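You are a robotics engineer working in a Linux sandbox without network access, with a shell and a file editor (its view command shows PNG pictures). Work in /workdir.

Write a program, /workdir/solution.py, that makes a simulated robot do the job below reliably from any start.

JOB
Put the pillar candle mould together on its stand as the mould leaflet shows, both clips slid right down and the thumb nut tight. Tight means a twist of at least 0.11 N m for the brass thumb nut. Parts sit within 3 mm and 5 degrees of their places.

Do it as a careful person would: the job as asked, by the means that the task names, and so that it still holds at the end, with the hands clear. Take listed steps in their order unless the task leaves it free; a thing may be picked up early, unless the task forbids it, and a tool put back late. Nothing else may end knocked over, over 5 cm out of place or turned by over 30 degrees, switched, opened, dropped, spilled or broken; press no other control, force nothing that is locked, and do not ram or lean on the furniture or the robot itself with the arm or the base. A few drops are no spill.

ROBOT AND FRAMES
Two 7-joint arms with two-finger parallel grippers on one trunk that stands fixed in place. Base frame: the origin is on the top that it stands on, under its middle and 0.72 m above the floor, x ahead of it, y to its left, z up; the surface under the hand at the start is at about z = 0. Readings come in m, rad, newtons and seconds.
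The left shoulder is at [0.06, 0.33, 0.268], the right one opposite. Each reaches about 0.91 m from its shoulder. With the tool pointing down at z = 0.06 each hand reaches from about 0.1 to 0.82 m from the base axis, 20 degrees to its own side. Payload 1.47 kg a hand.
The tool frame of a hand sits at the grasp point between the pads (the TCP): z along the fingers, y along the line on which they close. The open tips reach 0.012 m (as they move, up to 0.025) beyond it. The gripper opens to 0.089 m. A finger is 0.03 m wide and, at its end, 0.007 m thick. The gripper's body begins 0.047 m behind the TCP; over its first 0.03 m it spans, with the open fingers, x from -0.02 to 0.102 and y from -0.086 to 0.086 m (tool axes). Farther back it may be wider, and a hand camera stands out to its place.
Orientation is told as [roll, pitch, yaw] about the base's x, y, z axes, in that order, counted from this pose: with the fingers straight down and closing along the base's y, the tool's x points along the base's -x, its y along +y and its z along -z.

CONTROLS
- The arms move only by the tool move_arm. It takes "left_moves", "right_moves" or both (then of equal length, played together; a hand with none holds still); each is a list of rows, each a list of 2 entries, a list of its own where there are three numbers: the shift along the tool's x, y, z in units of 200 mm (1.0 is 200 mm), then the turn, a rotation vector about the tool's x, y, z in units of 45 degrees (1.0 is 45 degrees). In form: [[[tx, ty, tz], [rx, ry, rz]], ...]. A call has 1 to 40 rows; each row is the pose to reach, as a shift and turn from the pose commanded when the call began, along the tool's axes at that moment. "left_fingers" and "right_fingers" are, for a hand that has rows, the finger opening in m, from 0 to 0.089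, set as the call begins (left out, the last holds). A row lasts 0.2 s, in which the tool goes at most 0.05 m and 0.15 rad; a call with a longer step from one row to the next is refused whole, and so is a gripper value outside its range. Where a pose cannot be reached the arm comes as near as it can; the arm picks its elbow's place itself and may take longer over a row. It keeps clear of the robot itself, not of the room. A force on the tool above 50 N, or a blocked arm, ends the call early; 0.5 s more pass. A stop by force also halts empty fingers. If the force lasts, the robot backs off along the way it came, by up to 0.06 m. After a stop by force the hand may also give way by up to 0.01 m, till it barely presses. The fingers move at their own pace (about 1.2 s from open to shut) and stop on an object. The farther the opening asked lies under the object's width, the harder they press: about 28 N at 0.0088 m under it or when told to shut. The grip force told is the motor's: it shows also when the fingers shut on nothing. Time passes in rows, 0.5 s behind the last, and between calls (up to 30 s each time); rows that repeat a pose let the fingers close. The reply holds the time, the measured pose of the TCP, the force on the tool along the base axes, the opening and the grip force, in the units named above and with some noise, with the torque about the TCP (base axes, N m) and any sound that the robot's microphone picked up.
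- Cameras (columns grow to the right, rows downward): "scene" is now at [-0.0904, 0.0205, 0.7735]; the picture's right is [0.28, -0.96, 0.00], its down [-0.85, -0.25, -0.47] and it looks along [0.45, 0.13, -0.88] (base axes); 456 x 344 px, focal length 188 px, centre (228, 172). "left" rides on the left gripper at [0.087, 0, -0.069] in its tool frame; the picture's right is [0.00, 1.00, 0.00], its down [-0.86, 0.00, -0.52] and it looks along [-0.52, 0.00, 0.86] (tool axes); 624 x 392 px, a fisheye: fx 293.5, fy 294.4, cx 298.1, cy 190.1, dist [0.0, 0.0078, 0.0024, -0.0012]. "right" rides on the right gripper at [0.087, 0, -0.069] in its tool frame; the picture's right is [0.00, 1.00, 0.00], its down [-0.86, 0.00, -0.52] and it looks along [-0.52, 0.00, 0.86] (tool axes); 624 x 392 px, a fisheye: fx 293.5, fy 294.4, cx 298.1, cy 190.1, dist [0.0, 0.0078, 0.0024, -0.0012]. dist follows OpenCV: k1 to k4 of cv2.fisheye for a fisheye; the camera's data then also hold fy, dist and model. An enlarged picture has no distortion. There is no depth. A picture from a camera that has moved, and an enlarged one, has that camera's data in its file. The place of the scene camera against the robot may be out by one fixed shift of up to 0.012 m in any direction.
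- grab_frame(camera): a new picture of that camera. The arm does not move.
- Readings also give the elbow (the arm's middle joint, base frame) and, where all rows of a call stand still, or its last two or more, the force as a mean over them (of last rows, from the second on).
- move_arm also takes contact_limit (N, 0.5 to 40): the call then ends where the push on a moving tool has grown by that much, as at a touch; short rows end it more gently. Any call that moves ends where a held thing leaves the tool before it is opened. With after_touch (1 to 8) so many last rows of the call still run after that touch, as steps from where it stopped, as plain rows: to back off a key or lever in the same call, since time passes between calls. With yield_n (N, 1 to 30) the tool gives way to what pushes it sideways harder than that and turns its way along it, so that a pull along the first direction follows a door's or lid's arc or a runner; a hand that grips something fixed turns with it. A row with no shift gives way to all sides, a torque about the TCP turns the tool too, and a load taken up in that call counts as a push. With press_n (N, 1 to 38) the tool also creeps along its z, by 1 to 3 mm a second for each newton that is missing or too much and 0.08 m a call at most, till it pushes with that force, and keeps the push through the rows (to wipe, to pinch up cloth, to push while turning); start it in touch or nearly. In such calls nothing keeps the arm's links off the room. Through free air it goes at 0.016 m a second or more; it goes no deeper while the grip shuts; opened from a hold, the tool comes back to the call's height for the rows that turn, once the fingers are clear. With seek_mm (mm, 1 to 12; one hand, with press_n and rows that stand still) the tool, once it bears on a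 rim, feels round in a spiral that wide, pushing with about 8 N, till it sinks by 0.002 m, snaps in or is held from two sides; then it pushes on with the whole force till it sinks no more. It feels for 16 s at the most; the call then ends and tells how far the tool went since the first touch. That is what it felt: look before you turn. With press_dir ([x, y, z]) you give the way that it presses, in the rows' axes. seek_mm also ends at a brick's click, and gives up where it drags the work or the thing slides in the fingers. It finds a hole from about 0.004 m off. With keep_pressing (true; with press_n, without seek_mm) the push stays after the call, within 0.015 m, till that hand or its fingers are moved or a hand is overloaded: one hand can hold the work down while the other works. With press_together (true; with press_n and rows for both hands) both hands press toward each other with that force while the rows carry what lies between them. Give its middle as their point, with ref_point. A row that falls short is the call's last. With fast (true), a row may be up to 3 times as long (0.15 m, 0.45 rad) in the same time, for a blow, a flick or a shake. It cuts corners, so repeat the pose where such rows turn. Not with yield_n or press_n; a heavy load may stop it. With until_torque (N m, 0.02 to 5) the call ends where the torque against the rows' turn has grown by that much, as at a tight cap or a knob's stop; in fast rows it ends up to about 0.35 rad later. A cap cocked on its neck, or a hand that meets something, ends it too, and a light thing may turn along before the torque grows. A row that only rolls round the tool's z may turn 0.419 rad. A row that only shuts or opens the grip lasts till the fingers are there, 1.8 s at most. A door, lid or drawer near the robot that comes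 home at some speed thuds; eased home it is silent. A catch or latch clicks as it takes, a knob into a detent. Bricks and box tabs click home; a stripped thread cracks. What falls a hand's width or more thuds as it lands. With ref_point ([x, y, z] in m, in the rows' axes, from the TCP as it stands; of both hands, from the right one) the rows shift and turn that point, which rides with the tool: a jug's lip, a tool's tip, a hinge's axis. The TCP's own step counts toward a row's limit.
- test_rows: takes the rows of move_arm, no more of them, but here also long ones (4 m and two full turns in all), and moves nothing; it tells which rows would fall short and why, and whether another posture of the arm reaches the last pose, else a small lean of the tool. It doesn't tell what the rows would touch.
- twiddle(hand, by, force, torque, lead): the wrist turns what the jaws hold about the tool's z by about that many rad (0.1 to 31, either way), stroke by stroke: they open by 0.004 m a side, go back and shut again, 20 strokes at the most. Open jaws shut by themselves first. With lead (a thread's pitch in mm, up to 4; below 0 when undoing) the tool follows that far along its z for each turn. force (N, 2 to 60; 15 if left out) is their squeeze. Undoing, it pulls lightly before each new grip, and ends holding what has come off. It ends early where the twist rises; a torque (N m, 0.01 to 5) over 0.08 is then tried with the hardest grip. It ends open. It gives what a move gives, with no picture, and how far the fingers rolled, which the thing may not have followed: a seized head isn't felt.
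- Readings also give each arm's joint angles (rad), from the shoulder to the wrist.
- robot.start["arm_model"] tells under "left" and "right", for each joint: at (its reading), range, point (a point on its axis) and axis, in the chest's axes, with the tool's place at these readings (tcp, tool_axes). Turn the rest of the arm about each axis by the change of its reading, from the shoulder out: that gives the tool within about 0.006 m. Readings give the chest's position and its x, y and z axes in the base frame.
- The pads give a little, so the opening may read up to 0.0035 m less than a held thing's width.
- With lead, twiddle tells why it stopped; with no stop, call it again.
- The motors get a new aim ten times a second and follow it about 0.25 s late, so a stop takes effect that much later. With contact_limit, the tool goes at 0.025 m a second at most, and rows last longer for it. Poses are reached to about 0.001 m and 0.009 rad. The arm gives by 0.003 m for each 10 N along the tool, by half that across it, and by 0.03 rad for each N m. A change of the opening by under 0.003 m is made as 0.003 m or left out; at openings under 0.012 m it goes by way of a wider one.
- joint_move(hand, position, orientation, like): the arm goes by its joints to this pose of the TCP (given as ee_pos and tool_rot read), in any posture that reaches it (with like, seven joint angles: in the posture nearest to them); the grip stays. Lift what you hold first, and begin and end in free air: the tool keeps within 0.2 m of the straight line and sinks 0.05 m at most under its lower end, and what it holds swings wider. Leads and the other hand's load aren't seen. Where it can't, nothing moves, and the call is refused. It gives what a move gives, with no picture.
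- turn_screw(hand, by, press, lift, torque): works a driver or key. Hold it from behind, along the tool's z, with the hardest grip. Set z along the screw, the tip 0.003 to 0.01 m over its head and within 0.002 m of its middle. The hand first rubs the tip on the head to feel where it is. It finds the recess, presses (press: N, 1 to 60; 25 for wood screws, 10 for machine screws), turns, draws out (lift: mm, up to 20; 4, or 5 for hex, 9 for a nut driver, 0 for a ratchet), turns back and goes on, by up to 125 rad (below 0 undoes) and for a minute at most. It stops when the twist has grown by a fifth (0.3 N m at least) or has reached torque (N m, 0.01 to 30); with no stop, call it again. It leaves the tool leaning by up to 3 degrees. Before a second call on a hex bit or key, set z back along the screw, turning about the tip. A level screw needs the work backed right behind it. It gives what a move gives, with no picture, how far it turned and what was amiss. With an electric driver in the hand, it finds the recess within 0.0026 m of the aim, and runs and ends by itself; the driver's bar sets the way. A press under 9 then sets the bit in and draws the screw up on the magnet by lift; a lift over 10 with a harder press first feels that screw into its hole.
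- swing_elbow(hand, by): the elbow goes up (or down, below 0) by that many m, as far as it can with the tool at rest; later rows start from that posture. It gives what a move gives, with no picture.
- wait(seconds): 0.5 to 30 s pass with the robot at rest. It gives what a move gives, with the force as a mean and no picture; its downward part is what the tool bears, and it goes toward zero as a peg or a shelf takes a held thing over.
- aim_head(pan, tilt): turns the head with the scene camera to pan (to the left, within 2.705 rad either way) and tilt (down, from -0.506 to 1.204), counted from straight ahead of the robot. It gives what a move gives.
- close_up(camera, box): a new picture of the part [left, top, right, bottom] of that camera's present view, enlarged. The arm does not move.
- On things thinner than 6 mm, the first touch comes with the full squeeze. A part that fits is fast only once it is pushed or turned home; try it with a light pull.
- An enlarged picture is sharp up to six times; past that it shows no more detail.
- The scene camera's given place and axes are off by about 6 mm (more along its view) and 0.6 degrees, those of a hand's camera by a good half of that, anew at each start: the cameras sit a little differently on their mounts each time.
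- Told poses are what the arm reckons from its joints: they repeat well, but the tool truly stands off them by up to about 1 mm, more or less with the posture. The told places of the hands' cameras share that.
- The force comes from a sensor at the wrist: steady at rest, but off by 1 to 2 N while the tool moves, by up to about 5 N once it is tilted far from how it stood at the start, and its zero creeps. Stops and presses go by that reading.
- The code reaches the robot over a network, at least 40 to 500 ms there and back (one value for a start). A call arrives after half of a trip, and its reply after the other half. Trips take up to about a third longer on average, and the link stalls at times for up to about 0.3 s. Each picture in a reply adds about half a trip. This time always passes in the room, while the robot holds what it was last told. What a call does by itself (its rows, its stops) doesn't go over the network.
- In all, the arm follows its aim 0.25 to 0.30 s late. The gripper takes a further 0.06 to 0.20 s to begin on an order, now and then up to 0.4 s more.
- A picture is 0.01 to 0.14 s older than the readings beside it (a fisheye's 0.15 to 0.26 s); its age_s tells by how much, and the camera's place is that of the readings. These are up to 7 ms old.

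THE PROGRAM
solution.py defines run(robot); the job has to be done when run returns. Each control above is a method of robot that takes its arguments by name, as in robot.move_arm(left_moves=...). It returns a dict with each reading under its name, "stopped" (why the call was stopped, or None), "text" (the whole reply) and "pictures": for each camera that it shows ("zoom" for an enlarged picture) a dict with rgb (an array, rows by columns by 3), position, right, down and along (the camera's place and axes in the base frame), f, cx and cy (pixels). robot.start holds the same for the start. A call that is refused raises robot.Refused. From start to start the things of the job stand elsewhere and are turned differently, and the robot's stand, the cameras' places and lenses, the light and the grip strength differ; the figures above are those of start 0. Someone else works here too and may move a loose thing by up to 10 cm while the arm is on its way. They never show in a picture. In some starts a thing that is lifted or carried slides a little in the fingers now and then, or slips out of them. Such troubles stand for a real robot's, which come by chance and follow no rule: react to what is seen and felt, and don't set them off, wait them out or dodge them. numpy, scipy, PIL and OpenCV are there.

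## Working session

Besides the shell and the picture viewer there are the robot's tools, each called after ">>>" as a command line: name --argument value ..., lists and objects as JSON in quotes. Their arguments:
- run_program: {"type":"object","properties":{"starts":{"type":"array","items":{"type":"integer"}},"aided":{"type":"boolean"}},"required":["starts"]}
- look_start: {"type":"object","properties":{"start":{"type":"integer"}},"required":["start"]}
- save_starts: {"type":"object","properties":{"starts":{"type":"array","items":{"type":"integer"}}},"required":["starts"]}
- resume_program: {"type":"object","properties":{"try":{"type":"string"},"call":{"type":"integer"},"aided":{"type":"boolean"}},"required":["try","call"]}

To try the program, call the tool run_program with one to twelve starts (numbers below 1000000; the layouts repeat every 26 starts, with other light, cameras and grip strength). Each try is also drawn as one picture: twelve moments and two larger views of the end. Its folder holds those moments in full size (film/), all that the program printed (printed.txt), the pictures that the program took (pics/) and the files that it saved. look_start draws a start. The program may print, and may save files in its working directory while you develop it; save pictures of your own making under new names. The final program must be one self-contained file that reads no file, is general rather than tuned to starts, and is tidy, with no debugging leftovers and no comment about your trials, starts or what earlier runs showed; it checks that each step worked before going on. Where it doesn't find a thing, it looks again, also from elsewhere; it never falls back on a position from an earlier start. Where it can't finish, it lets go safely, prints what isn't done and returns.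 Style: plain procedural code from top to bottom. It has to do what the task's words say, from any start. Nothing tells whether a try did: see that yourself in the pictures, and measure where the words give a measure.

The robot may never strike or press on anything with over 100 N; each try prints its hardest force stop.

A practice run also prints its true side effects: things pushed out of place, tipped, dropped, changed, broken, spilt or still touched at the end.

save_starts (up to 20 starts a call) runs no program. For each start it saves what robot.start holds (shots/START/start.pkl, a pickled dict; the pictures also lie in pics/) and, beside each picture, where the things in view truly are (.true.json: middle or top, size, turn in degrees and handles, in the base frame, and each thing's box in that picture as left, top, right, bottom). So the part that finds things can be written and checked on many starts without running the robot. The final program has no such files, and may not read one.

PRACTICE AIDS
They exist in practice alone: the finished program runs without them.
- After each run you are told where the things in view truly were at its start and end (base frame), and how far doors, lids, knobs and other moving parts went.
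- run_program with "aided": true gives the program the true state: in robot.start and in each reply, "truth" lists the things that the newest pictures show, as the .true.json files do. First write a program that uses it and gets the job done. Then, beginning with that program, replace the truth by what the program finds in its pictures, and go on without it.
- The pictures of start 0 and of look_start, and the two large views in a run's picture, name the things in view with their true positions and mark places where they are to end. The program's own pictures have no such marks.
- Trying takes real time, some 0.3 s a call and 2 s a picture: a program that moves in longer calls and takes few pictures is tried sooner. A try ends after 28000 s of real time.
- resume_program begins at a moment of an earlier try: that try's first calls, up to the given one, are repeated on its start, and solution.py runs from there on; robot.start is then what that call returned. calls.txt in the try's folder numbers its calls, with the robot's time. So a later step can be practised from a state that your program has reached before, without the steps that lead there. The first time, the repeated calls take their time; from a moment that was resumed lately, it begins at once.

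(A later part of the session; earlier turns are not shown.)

>>> run_program --starts '[750698,552036,321280,806635,43625,745715,867444,547047]'

```text
start 750698: the program ran to its end; ended at 892 s after 375 calls; force stops 0; side effects: none; picture: runs/041_start750698/film.png
truly, at the start (base frame, m): red rubber seal middle [0.244, 0.215, 0.012], turned -67.0 degrees; mould half middle [0.175, 0.335, 0.04], turned 83.0 degrees; blue mould clip middle [0.299, -0.232, 0.041], turned -87.0 degrees; mould half middle [0.312, 0.218, 0.046], turned -79.0 degrees; blue mould clip middle [0.296, -0.167, 0.041], turned -87.0 degrees; yellow pouring collar middle [0.307, 0.326, 0.016], turned -17.0 degrees; centring bar middle [0.181, -0.164, 0.011], turned 24.0 degrees; brass thumb nut middle [0.242, -0.261, 0.012], turned -87.0 degrees; mould leaflet middle [0.526, -0.309, 0.133], turned -95.0 degrees; mould stand middle [0.235, -0.04, 0.066], turned -90.0 degrees; mould clip board middle [0.249, -0.234, 0.012], turned -87.0 degrees; mould shell board middle [0.273, 0.2, 0.003], turned -64.0 degrees
truly, at the end (base frame, m): red rubber seal middle [0.235, -0.041, 0.02], turned -121.0 degrees; mould half middle [0.221, -0.04, 0.054], turned 90.0 degrees; blue mould clip middle [0.235, -0.003, 0.057], turned 90.0 degrees; mould half middle [0.249, -0.041, 0.054], turned -91.0 degrees; blue mould clip middle [0.234, -0.079, 0.057], turned -90.0 degrees; yellow pouring collar middle [0.236, -0.04, 0.099], turned -117.0 degrees; centring bar middle [0.235, -0.04, 0.117], turned 90.0 degrees; brass thumb nut middle [0.235, -0.04, 0.128], turned -96.0 degrees; drilled craft stick middle [0.32, 0.498, 0.015], turned -90.0 degrees; sticky-footed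 wick middle [0.2, 0.501, 0.037], turned 0.0 degrees; drilled craft stick middle [0.32, 0.546, 0.015], turned -90.0 degrees; mould leaflet middle [0.526, -0.309, 0.133], turned -95.0 degrees; sticky-footed wick middle [0.2, 0.547, 0.037], turned 0.0 degrees; stick board middle [0.32, 0.57, 0.007], turned -90.0 degrees; drilled craft stick middle [0.32, 0.594, 0.015], turned -90.0 degrees; sticky-footed wick middle [0.2, 0.593, 0.037], turned 0.0 degrees
Setback: a part slipped out of the fingers on the way.
The mould is assembled and the nut is tight.

start 552036: the program ran to its end; ended at 755 s after 322 calls; force stops 0; side effects: none; picture: runs/041_start552036/film.png
truly, at the start (base frame, m): red rubber seal middle [0.376, 0.163, 0.012], turned -36.0 degrees; mould half middle [0.278, 0.266, 0.046], turned 34.0 degrees; blue mould clip middle [0.35, -0.299, 0.041], turned -95.0 degrees; mould half middle [0.384, 0.273, 0.046], turned 47.0 degrees; blue mould clip middle [0.356, -0.235, 0.041], turned -95.0 degrees; yellow pouring collar middle [0.237, 0.167, 0.017], turned -129.0 degrees; centring bar middle [0.364, -0.384, 0.011], turned 75.0 degrees; brass thumb nut middle [0.218, -0.334, 0.012], turned -171.0 degrees; mould leaflet middle [0.62, -0.364, 0.133], turned -93.0 degrees; mould stand middle [0.285, -0.09, 0.066], turned -90.0 degrees; mould clip board middle [0.3, -0.295, 0.012], turned -95.0 degrees; mould shell board middle [0.323, 0.254, 0.003], turned -85.0 degrees
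truly, at the end (base frame, m): red rubber seal middle [0.286, -0.09, 0.02], turned -66.0 degrees; mould half middle [0.272, -0.09, 0.054], turned 90.0 degrees; blue mould clip middle [0.286, -0.052, 0.057], turned 90.0 degrees; mould half middle [0.299, -0.09, 0.054], turned -90.0 degrees; blue mould clip middle [0.286, -0.128, 0.057], turned -90.0 degrees; yellow pouring collar middle [0.286, -0.09, 0.099], turned 177.0 degrees; centring bar middle [0.285, -0.09, 0.117], turned 90.0 degrees; brass thumb nut middle [0.285, -0.09, 0.128], turned -163.0 degrees; sticky-footed wick middle [0.25, 0.451, 0.037], turned 0.0 degrees; drilled craft stick middle [0.37, 0.448, 0.015], turned -90.0 degrees; sticky-footed wick middle [0.25, 0.497, 0.037], turned 0.0 degrees; drilled craft stick middle [0.37, 0.496, 0.015], turned -90.0 degrees; sticky-footed wick middle [0.25, 0.543, 0.037], turned 0.0 degrees; drilled craft stick middle [0.37, 0.544, 0.015], turned -90.0 degrees; stick board middle [0.37, 0.52, 0.007], turned -90.0 degrees; wick plate middle [0.25, 0.52, 0.002], turned -90.0 degrees
The mould is assembled and the nut is tight.

start 321280: the program ran to its end; ended at 986 s after 403 calls; force stops 0; side effects: none; picture: runs/041_start321280/film.png
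truly, at the start (base frame, m): red rubber seal middle [0.332, 0.19, 0.012], turned 47.0 degrees; mould half middle [0.253, 0.381, 0.045], turned 101.0 degrees; blue mould clip middle [0.301, -0.271, 0.041], turned -90.0 degrees; mould half middle [0.307, 0.336, 0.046], turned 73.0 degrees; blue mould clip middle [0.3, -0.206, 0.041], turned -90.0 degrees; yellow pouring collar middle [0.2, 0.227, 0.019], turned -122.0 degrees; centring bar middle [0.31, -0.36, 0.011], turned -157.0 degrees; brass thumb nut middle [0.169, -0.316, 0.012], turned 176.0 degrees; mould leaflet middle [0.471, -0.323, 0.133], turned -88.0 degrees; mould stand middle [0.235, -0.04, 0.066], turned -90.0 degrees; mould clip board middle [0.251, -0.271, 0.012], turned -90.0 degrees
truly, at the end (base frame, m): red rubber seal middle [0.235, -0.04, 0.02], turned 19.0 degrees; mould half middle [0.222, -0.041, 0.054], turned 90.0 degrees; blue mould clip middle [0.235, -0.002, 0.057], turned 90.0 degrees; mould half middle [0.249, -0.041, 0.054], turned -90.0 degrees; blue mould clip middle [0.235, -0.079, 0.057], turned -90.0 degrees; yellow pouring collar middle [0.235, -0.041, 0.099], turned -173.0 degrees; centring bar middle [0.235, -0.04, 0.117], turned -90.0 degrees; brass thumb nut middle [0.235, -0.04, 0.128], turned 178.0 degrees; mould leaflet middle [0.471, -0.323, 0.133], turned -88.0 degrees; drilled craft stick middle [0.32, 0.498, 0.015], turned -90.0 degrees; sticky-footed wick middle [0.2, 0.501, 0.037], turned 0.0 degrees; drilled craft stick middle [0.32, 0.546, 0.015], turned -90.0 degrees; sticky-footed wick middle [0.2, 0.547, 0.037], turned 0.0 degrees; stick board middle [0.32, 0.57, 0.007], turned -90.0 degrees; drilled craft stick middle [0.32, 0.594, 0.015], turned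 -90.0 degrees; mould shell board middle [0.272, 0.273, 0.003], turned -93.0 degrees
Setback: a part slipped out of the fingers on the way.
Setback: a part slipped out of the fingers on the way.
The mould is assembled and the nut is tight.

start 806635: the program ran to its end; ended at 770 s after 339 calls; force stops 0; side effects: none; picture: runs/041_start806635/film.png
truly, at the start (base frame, m): red rubber seal middle [0.358, 0.359, 0.01], turned -123.0 degrees; mould half middle [0.192, 0.236, 0.046], turned -66.0 degrees; blue mould clip middle [0.297, -0.251, 0.041], turned -92.0 degrees; mould half middle [0.281, 0.332, 0.046], turned -77.0 degrees; blue mould clip middle [0.299, -0.186, 0.041], turned -92.0 degrees; yellow pouring collar middle [0.279, 0.22, 0.019], turned -26.0 degrees; centring bar middle [0.288, -0.332, 0.011], turned -148.0 degrees; brass thumb nut middle [0.176, -0.276, 0.012], turned -39.0 degrees; mould leaflet middle [0.541, -0.297, 0.133], turned -80.0 degrees; mould stand middle [0.235, -0.04, 0.066], turned -90.0 degrees; mould clip board middle [0.247, -0.249, 0.012], turned -92.0 degrees; mould shell board middle [0.259, 0.3, 0.003], turned -94.0 degrees
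truly, at the end (base frame, m): red rubber seal middle [0.235, -0.04, 0.02], turned 147.0 degrees; mould half middle [0.249, -0.04, 0.054], turned -90.0 degrees; blue mould clip middle [0.235, -0.002, 0.057], turned 90.0 degrees; mould half middle [0.221, -0.04, 0.054], turned 90.0 degrees; blue mould clip middle [0.235, -0.078, 0.057], turned -90.0 degrees; yellow pouring collar middle [0.235, -0.04, 0.099], turned -58.0 degrees; centring bar middle [0.235, -0.04, 0.117], turned -90.0 degrees; brass thumb nut middle [0.235, -0.04, 0.128], turned 10.0 degrees; drilled craft stick middle [0.32, 0.498, 0.015], turned -90.0 degrees; sticky-footed wick middle [0.2, 0.501, 0.037], turned 0.0 degrees; drilled craft stick middle [0.32, 0.546, 0.015], turned -90.0 degrees; sticky-footed wick middle [0.2, 0.547, 0.037], turned 0.0 degrees; mould shell board middle [0.259, 0.3, 0.003], turned -94.0 degrees; mould leaflet middle [0.541, -0.297, 0.133], turned -80.0 degrees; stick board middle [0.32, 0.57, 0.007], turned -90.0 degrees; drilled craft stick middle [0.32, 0.594, 0.015], turned -90.0 degrees
The mould is assembled and the nut is tight.

start 43625: the program ran to its end; ended at 1134 s after 413 calls; force stops 0; side effects: none; picture: runs/041_start43625/film.png
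truly, at the start (base frame, m): red rubber seal middle [0.296, 0.254, 0.012], turned -1.0 degrees; mould half middle [0.234, 0.39, 0.046], turned 5.0 degrees; blue mould clip middle [0.31, -0.235, 0.041], turned -86.0 degrees; mould half middle [0.392, 0.387, 0.014], turned 65.0 degrees; blue mould clip middle [0.305, -0.17, 0.041], turned -86.0 degrees; yellow pouring collar middle [0.171, 0.233, 0.019], turned 166.0 degrees; centring bar middle [0.258, -0.191, 0.011], turned 88.0 degrees; brass thumb nut middle [0.22, -0.368, 0.006], turned 102.0 degrees; mould leaflet middle [0.508, -0.326, 0.133], turned -86.0 degrees; mould stand middle [0.235, -0.04, 0.066], turned -90.0 degrees; mould clip board middle [0.26, -0.239, 0.012], turned -86.0 degrees; mould shell board middle [0.252, 0.315, 0.003], turned -91.0 degrees
truly, at the end (base frame, m): red rubber seal middle [0.235, -0.04, 0.02], turned -44.0 degrees; mould half middle [0.249, -0.04, 0.054], turned -90.0 degrees; blue mould clip middle [0.235, -0.001, 0.057], turned 89.0 degrees; mould half middle [0.221, -0.04, 0.054], turned 90.0 degrees; blue mould clip middle [0.235, -0.078, 0.057], turned -90.0 degrees; yellow pouring collar middle [0.235, -0.041, 0.099], turned 118.0 degrees; centring bar middle [0.235, -0.04, 0.117], turned 89.0 degrees; brass thumb nut middle [0.235, -0.04, 0.128], turned 160.0 degrees; drilled craft stick middle [0.32, 0.498, 0.015], turned -90.0 degrees; mould leaflet middle [0.508, -0.326, 0.133], turned -86.0 degrees; sticky-footed wick middle [0.2, 0.501, 0.037], turned 0.0 degrees; drilled craft stick middle [0.32, 0.546, 0.015], turned -90.0 degrees; mould shell board middle [0.252, 0.315, 0.003], turned -91.0 degrees; sticky-footed wick middle [0.2, 0.547, 0.037],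 turned 0.0 degrees; stick board middle [0.32, 0.57, 0.007], turned -90.0 degrees; drilled craft stick middle [0.32, 0.594, 0.015], turned -90.0 degrees
Setback: a part slipped out of the fingers on the way.
Setback: the fingers did not get down to the half.
The mould is assembled and the nut is tight.

start 745715: the program ran to its end; ended at 956 s after 402 calls; force stops 0; side effects: none; picture: runs/041_start745715/film.png
truly, at the start (base frame, m): red rubber seal middle [0.323, 0.187, 0.012], turned 164.0 degrees; mould half middle [0.224, 0.333, 0.046], turned 89.0 degrees; blue mould clip middle [0.296, -0.236, 0.041], turned -84.0 degrees; mould half middle [0.388, 0.326, 0.014], turned -36.0 degrees; blue mould clip middle [0.289, -0.172, 0.041], turned -84.0 degrees; yellow pouring collar middle [0.166, 0.211, 0.016], turned 19.0 degrees; centring bar middle [0.294, -0.34, 0.011], turned 57.0 degrees; brass thumb nut middle [0.236, -0.264, 0.012], turned 78.0 degrees; mould leaflet middle [0.515, -0.331, 0.133], turned -76.0 degrees; mould clip board middle [0.247, -0.242, 0.012], turned -84.0 degrees; mould stand middle [0.235, -0.04, 0.066], turned -90.0 degrees; mould shell board middle [0.263, 0.26, 0.003], turned -89.0 degrees
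truly, at the end (base frame, m): red rubber seal middle [0.235, -0.04, 0.02], turned 126.0 degrees; mould half middle [0.221, -0.04, 0.054], turned 90.0 degrees; blue mould clip middle [0.235, -0.078, 0.057], turned -90.0 degrees; mould half middle [0.249, -0.04, 0.054], turned -90.0 degrees; blue mould clip middle [0.234, -0.002, 0.057], turned 90.0 degrees; yellow pouring collar middle [0.235, -0.041, 0.099], turned -6.0 degrees; centring bar middle [0.235, -0.04, 0.117], turned 90.0 degrees; brass thumb nut middle [0.235, -0.04, 0.128], turned 106.0 degrees; drilled craft stick middle [0.32, 0.498, 0.015], turned -90.0 degrees; mould leaflet middle [0.515, -0.331, 0.133], turned -76.0 degrees; sticky-footed wick middle [0.2, 0.501, 0.037], turned 0.0 degrees; drilled craft stick middle [0.32, 0.546, 0.015], turned -90.0 degrees; sticky-footed wick middle [0.2, 0.547, 0.037], turned 0.0 degrees; stick board middle [0.32, 0.57, 0.007], turned -90.0 degrees; drilled craft stick middle [0.32, 0.594, 0.015], turned -90.0 degrees; mould shell board middle [0.263, 0.26, 0.003], turned -89.0 degrees
Setback: a part slipped out of the fingers on the way.
The mould is assembled and the nut is tight.

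start 867444: the program ran to its end; ended at 765 s after 333 calls; force stops 0; side effects: none; picture: runs/041_start867444/film.png
truly, at the start (base frame, m): red rubber seal middle [0.303, 0.271, 0.012], turned -71.0 degrees; mould half middle [0.39, 0.37, 0.014], turned 90.0 degrees; blue mould clip middle [0.303, -0.24, 0.041], turned -85.0 degrees; mould half middle [0.229, 0.339, 0.046], turned 111.0 degrees; blue mould clip middle [0.298, -0.175, 0.041], turned -85.0 degrees; yellow pouring collar middle [0.238, 0.222, 0.019], turned 8.0 degrees; centring bar middle [0.291, -0.333, 0.011], turned -95.0 degrees; brass thumb nut middle [0.187, -0.362, 0.01], turned -70.0 degrees; mould leaflet middle [0.521, -0.296, 0.133], turned -78.0 degrees; mould stand middle [0.235, -0.04, 0.066], turned -90.0 degrees; mould clip board middle [0.253, -0.244, 0.012], turned -85.0 degrees
truly, at the end (base frame, m): red rubber seal middle [0.235, -0.04, 0.02], turned -114.0 degrees; mould half middle [0.249, -0.04, 0.054], turned -90.0 degrees; blue mould clip middle [0.234, -0.002, 0.057], turned 90.0 degrees; mould half middle [0.221, -0.04, 0.054], turned 90.0 degrees; blue mould clip middle [0.234, -0.078, 0.057], turned -89.0 degrees; yellow pouring collar middle [0.235, -0.039, 0.099], turned -15.0 degrees; centring bar middle [0.235, -0.04, 0.117], turned -90.0 degrees; brass thumb nut middle [0.235, -0.04, 0.128], turned 44.0 degrees; drilled craft stick middle [0.32, 0.498, 0.015], turned -90.0 degrees; sticky-footed wick middle [0.2, 0.501, 0.037], turned 0.0 degrees; drilled craft stick middle [0.32, 0.546, 0.015], turned -90.0 degrees; mould leaflet middle [0.521, -0.296, 0.133], turned -78.0 degrees; sticky-footed wick middle [0.2, 0.547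, 0.037], turned 0.0 degrees; mould shell board middle [0.269, 0.287, 0.003], turned -82.0 degrees; stick board middle [0.32, 0.57, 0.007], turned -90.0 degrees; drilled craft stick middle [0.32, 0.594, 0.015], turned -90.0 degrees
The mould is assembled and the nut is tight.

start 547047: the program ran to its end; ended at 900 s after 373 calls; force stops 0; side effects: none; picture: runs/041_start547047/film.png
truly, at the start (base frame, m): red rubber seal middle [0.275, -0.184, 0.012], turned 173.0 degrees; mould half middle [0.121, 0.004, 0.046], turned 69.0 degrees; blue mould clip middle [0.25, -0.635, 0.041], turned -80.0 degrees; mould half middle [0.262, -0.048, 0.046], turned 0.0 degrees; blue mould clip middle [0.239, -0.571, 0.041], turned -80.0 degrees; yellow pouring collar middle [0.14, -0.093, 0.019], turned -126.0 degrees; centring bar middle [0.124, -0.684, 0.011], turned -58.0 degrees; brass thumb nut middle [0.18, -0.703, 0.012], turned 10.0 degrees; mould shell board middle [0.197, -0.084, 0.003], turned -95.0 degrees; drilled craft stick middle [0.27, 0.148, 0.015], turned -90.0 degrees; drilled craft stick middle [0.27, 0.196, 0.015], turned -90.0 degrees; mould clip board middle [0.201, -0.643, 0.012], turned -80.0 degrees; stick board middle [0.27, 0.22, 0.007], turned -90.0 degrees; sticky-footed wick middle [0.15, 0.151, 0.037], turned 0.0 degrees; drilled craft stick middle [0.27, 0.244, 0.015], turned -90.0 degrees; sticky-footed wick middle [0.15, 0.197, 0.037], turned 0.0 degrees
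truly, at the end (base frame, m): red rubber seal middle [0.185, -0.39, 0.02], turned 165.0 degrees; mould half middle [0.199, -0.39, 0.054], turned -89.0 degrees; blue mould clip middle [0.184, -0.352, 0.057], turned 94.0 degrees; mould half middle [0.171, -0.39, 0.054], turned 91.0 degrees; blue mould clip middle [0.185, -0.428, 0.057], turned -90.0 degrees; yellow pouring collar middle [0.185, -0.391, 0.099], turned -162.0 degrees; centring bar middle [0.185, -0.39, 0.117], turned -90.0 degrees; brass thumb nut middle [0.185, -0.39, 0.128], turned 49.0 degrees; drilled craft stick middle [0.27, 0.292, 0.015], turned -90.0 degrees; mould stand middle [0.185, -0.39, 0.066], turned -90.0 degrees; pouring board middle [0.2, 0.5, 0.009], turned -90.0 degrees; drilled craft stick middle [0.27, 0.244, 0.015], turned -90.0 degrees; sticky-footed wick middle [0.15, 0.289, 0.037], turned 0.0 degrees; stick board middle [0.27, 0.22, 0.007], turned -90.0 degrees; drilled craft stick middle [0.27, 0.196, 0.015], turned -90.0 degrees; sticky-footed wick middle [0.15, 0.243, 0.037], turned 0.0 degrees
Setback: a part slipped out of the fingers on the way.
The mould is assembled and the nut is tight.
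```

View /workdir/runs/041_start547047/film.png

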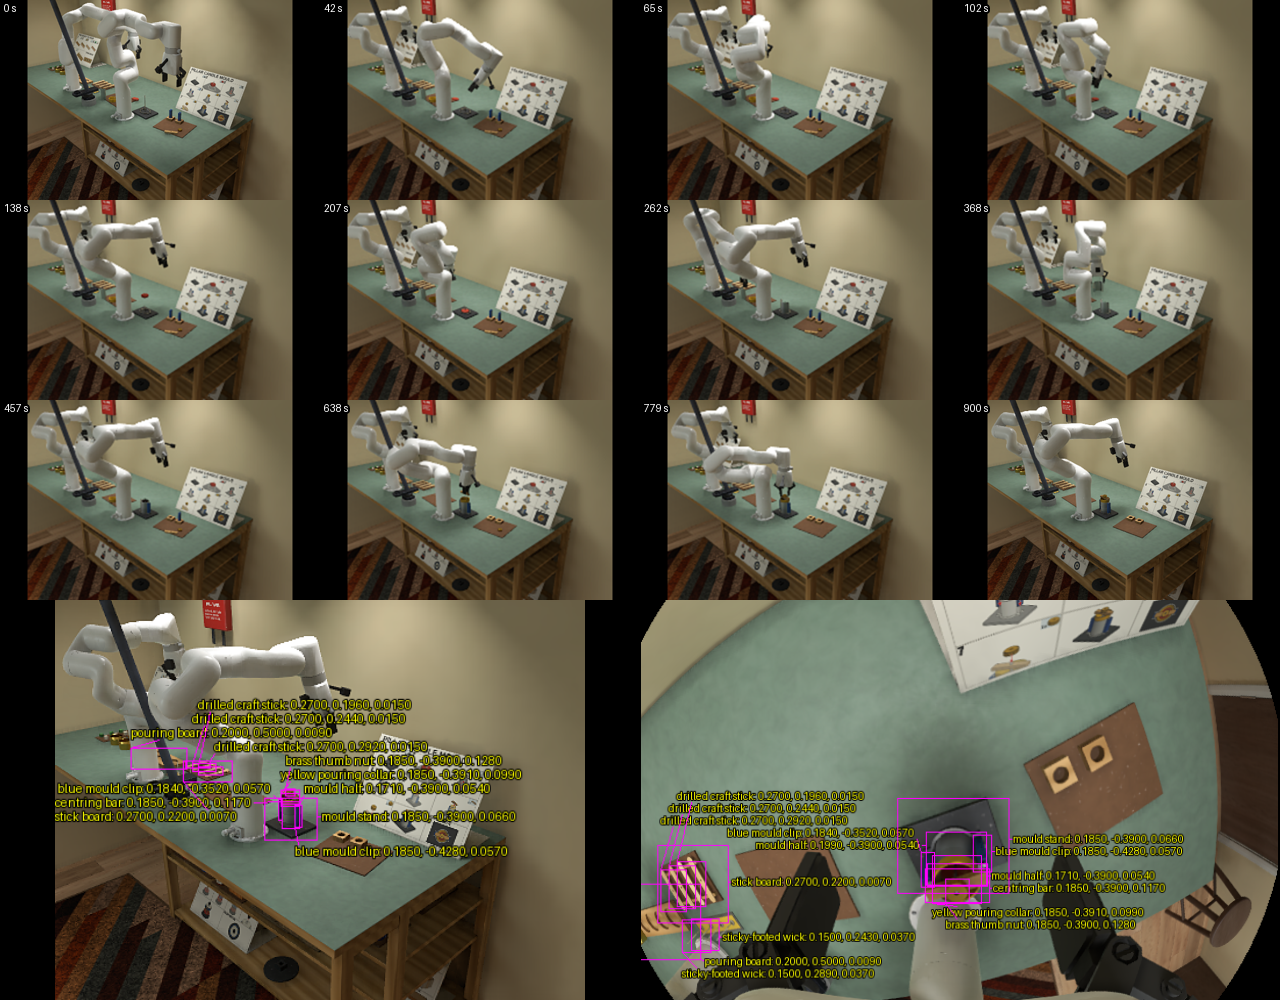

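View /workdir/runs/041_start43625/film.png

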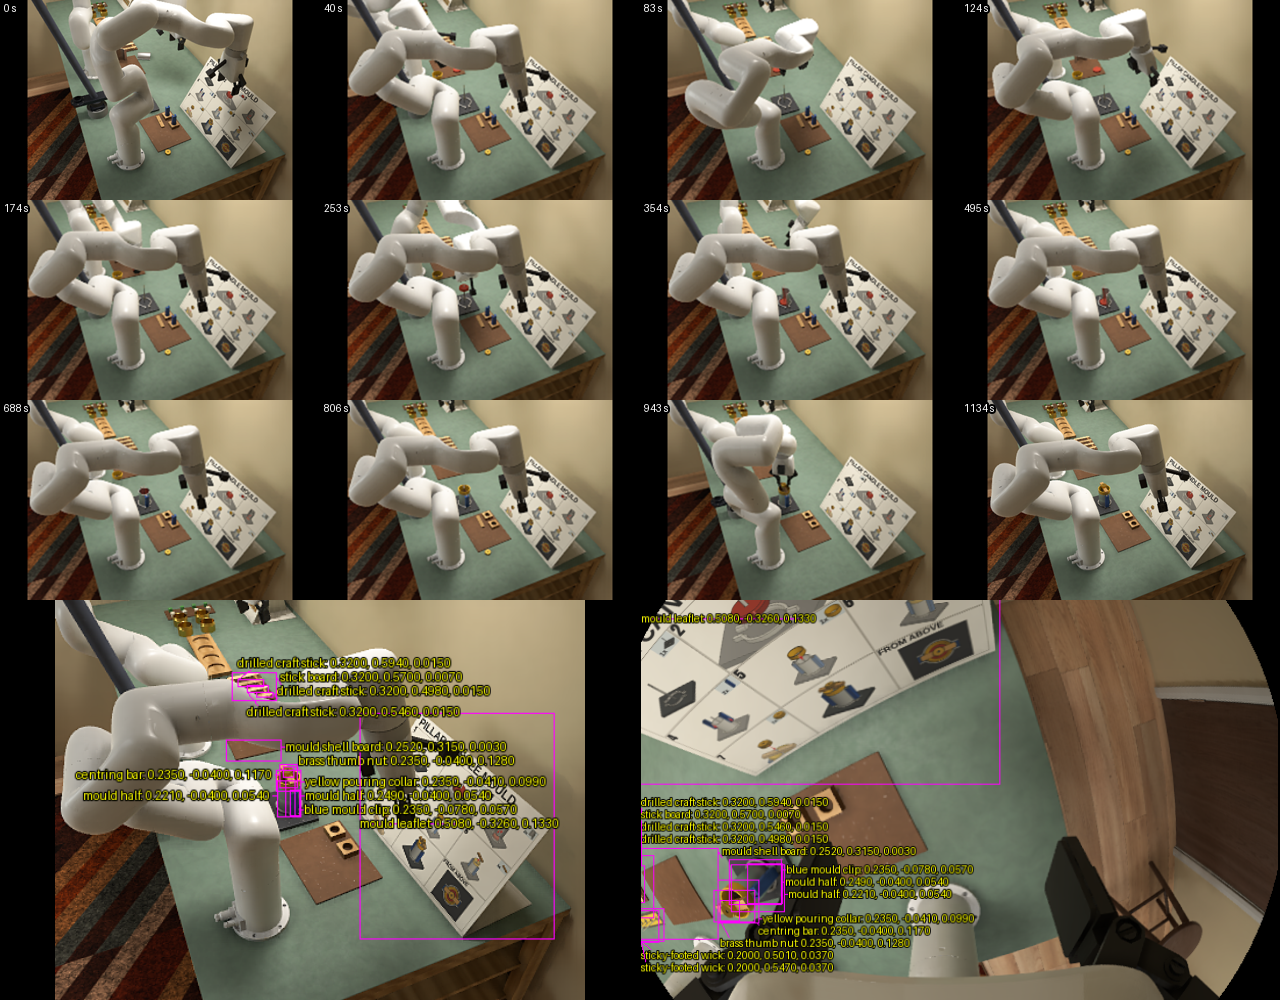

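```bash
cd /workdir && ls runs/041_start547047 && ls runs/041_start547047/film && tail -30 runs/041_start547047/calls.txt | cut -c1-400
```

```text
calls.txt
film
film.png
pics
printed.txt
solution.py
00_0s.png
01_42s.png
02_65s.png
03_102s.png
04_138s.png
05_207s.png
06_262s.png
07_368s.png
08_457s.png
09_638s.png
10_779s.png
11_900s.png
344 694.7 s move_arm
345 696.5 s move_arm
346 698.9 s move_arm
347 699.2 s close_up
348 702.6 s move_arm
349 705.4 s move_arm
350 708.3 s move_arm
351 708.6 s test_rows
352 711.2 s move_arm
353 711.5 s close_up
354 713.6 s move_arm
355 715.4 s move_arm
356 778.8 s twiddle
357 780.8 s move_arm
358 785.8 s move_arm
359 786.1 s close_up
360 788.4 s move_arm
361 790.2 s move_arm
362 853.6 s twiddle
363 855.6 s move_arm
364 860.1 s move_arm
365 860.4 s close_up
366 862.7 s move_arm
367 864.5 s move_arm
368 890.5 s twiddle
369 892.5 s move_arm
370 892.8 s close_up
371 893.3 s close_up
372 897.4 s move_arm
373 900.2 s move_arm
```

```bash
cd /workdir && ls runs/041_start547047/pics | tail -14
```

```text
386_zoom.json
386_zoom.png
394_zoom.json
394_zoom.png
401_zoom.json
401_zoom.png
408_zoom.json
408_zoom.png
415_zoom.json
415_zoom.png
420_zoom.json
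420_zoom.png
421_zoom.json
421_zoom.png
before run 034: calibrate_on_pads (0.45mm sd), both hands always used; clip back-to-front test
Run 034 (debug): 8/8 of 59,85,95,111,121,66,93,96; 111 clip ended 4 deg off (limit 5)
!! Run 034: 59 (call 167) and 111 (calls 59, 90): right forearm LEANT on something (50-71 N) -> not clean; only visible in log.txt (grep leant)
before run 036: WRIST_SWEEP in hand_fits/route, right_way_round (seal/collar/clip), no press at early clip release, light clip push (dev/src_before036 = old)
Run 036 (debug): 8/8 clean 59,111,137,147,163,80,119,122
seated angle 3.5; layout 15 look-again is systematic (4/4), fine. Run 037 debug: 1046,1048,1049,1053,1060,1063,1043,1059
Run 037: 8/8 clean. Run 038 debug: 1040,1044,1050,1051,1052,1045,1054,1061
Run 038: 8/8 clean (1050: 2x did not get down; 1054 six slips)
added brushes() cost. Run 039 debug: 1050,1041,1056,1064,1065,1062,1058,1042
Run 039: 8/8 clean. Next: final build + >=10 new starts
FINAL build test starts (2 batches): [157623, 582448, 62903, 771794, 971978, 406846, 401422, 985966, 750698, 552036, 321280, 806635, 43625, 745715, 867444, 547047]
```

```bash
cd /workdir && grep -n "^def " solution.py | awk -F'[: (]' '{printf "%s:%s ", $1, $3}'; echo; ls dev dev/src
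```

```text
23:frame 30:turned 34:raised 38:inverse 42:carry 47:turn_of 51:twist_of 55:apart 61:alike 65:nudged 69:norm 73:unit 77:angle_between 81:wrapped 85:heading 89:spun_like 95:first 99:expect 106:loft 120:lathe 125:extrude 129:block 134:skin 142:thinned 146:shape 167:stand_solids 179:half_solid 189:clip_solid 200:drilled 210:telltale 219:squashed 263:resting 270:slant 276:points_of 296:note 312:tool_pose 317:opening 321:force 325:shoulder 330:nearest_hand 334:tip_reach 339:hand_boxes 353:between 360:rows_for 365:send 375:move 390:set_fingers 396:press_down 402:relax 407:in_reach 415:strain 438:arm_terms 447:arm_pose 453:wrist_roll 459:swing 475:swing_over 481:lookout 486:park 500:box_triangles 504:view_from 517:wide_view 521:present_view 527:close_view 541:new_cell 556:project 567:sample 575:in_picture 580:find_edges 611:edge_index 621:hidden 628:outline 640:pixel_size 644:mismatch 651:jiggle 671:fit 696:best_fit 707:right_way_round 716:share_shown 722:search 755:edge_support 774:new_thing 779:things_of 783:forget 787:missing 791:stand_pose 795:screened 802:settle_ends 812:measure 836:confirm 845:colour_masks 860:known_mask 870:rays_through 878:hand_mask 885:patches 900:floors_under 911:recognise 937:plausible 946:look_from 971:look_around 980:calibrate_on_pads 992:calibrate_on_stand 1024:new_ground 1034:chart 1050:relief 1070:map_index 1075:widened 1079:headroom 1087:box_points 1097:hand_points 1104:free_spots 1140:open_gap 1145:grips_for 1168:surroundings 1183:hand_fits 1190:hand_room 1195:any_inside 1200:grip_fits 1206:brushes 1213:route 1226:can_visit 1243:travel 1254:carry_options 1293:best_option 1307:open_seats 1313:release_pose 1320:fitting_plan 1339:regrip_cost 1354:resting_goals 1362:shifting_plan 1379:lies_on 1385:neighbours 1392:next_plan 1409:reach_with_empty_hand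 1425:holding 1430:lift_clear 1440:inspect 1456:level_out 1464:feel_for_ground 1471:pick_up 1504:measure_held 1517:let_go 1526:set_down 1541:put_aside 1553:sight_stand 1563:line_up 1569:lower_into 1599:fit_on 1621:nearest_seat 1629:seat_error 1636:seated 1641:over_seat 1646:push_down 1675:screw_down 1704:find 1712:get_ready 1728:next_kind 1732:advance 1771:recover 1792:tidy_up 1802:report 1814:run 
dev:
a.png
b.png
base0.py
brief.sh
build.py
c.png
collect.py
ctx.sh
debug.py
ed.py
evs.py
exp1.py
exp2.py
f_bar.png
f_clip.png
f_collar.png
f_half.png
f_nut.png
f_seal.png
final_v1.py
lay.py
lib.py
lint.py
near.py
off.py
params.py
rect.py
sc0.png
sc1.png
slips.py
src
src_before036
t1.py
t2.py
t3.py
t4.py
t5.py
t_mem.py
t_pads.py
t_rand.py
t_reach.py
t_reach2.py
t_reach3.py
t_reach4.py
t_wrist.py
tile.py
x_all.py
x_drop.py
x_pose.py
x_reach.py
x_seal.py

dev/src:
10_shapes.py
15_parts.py
20_arms.py
30_edges.py
40_seeing.py
45_ground.py
50_planning.py
60_handling.py
70_job.py
```

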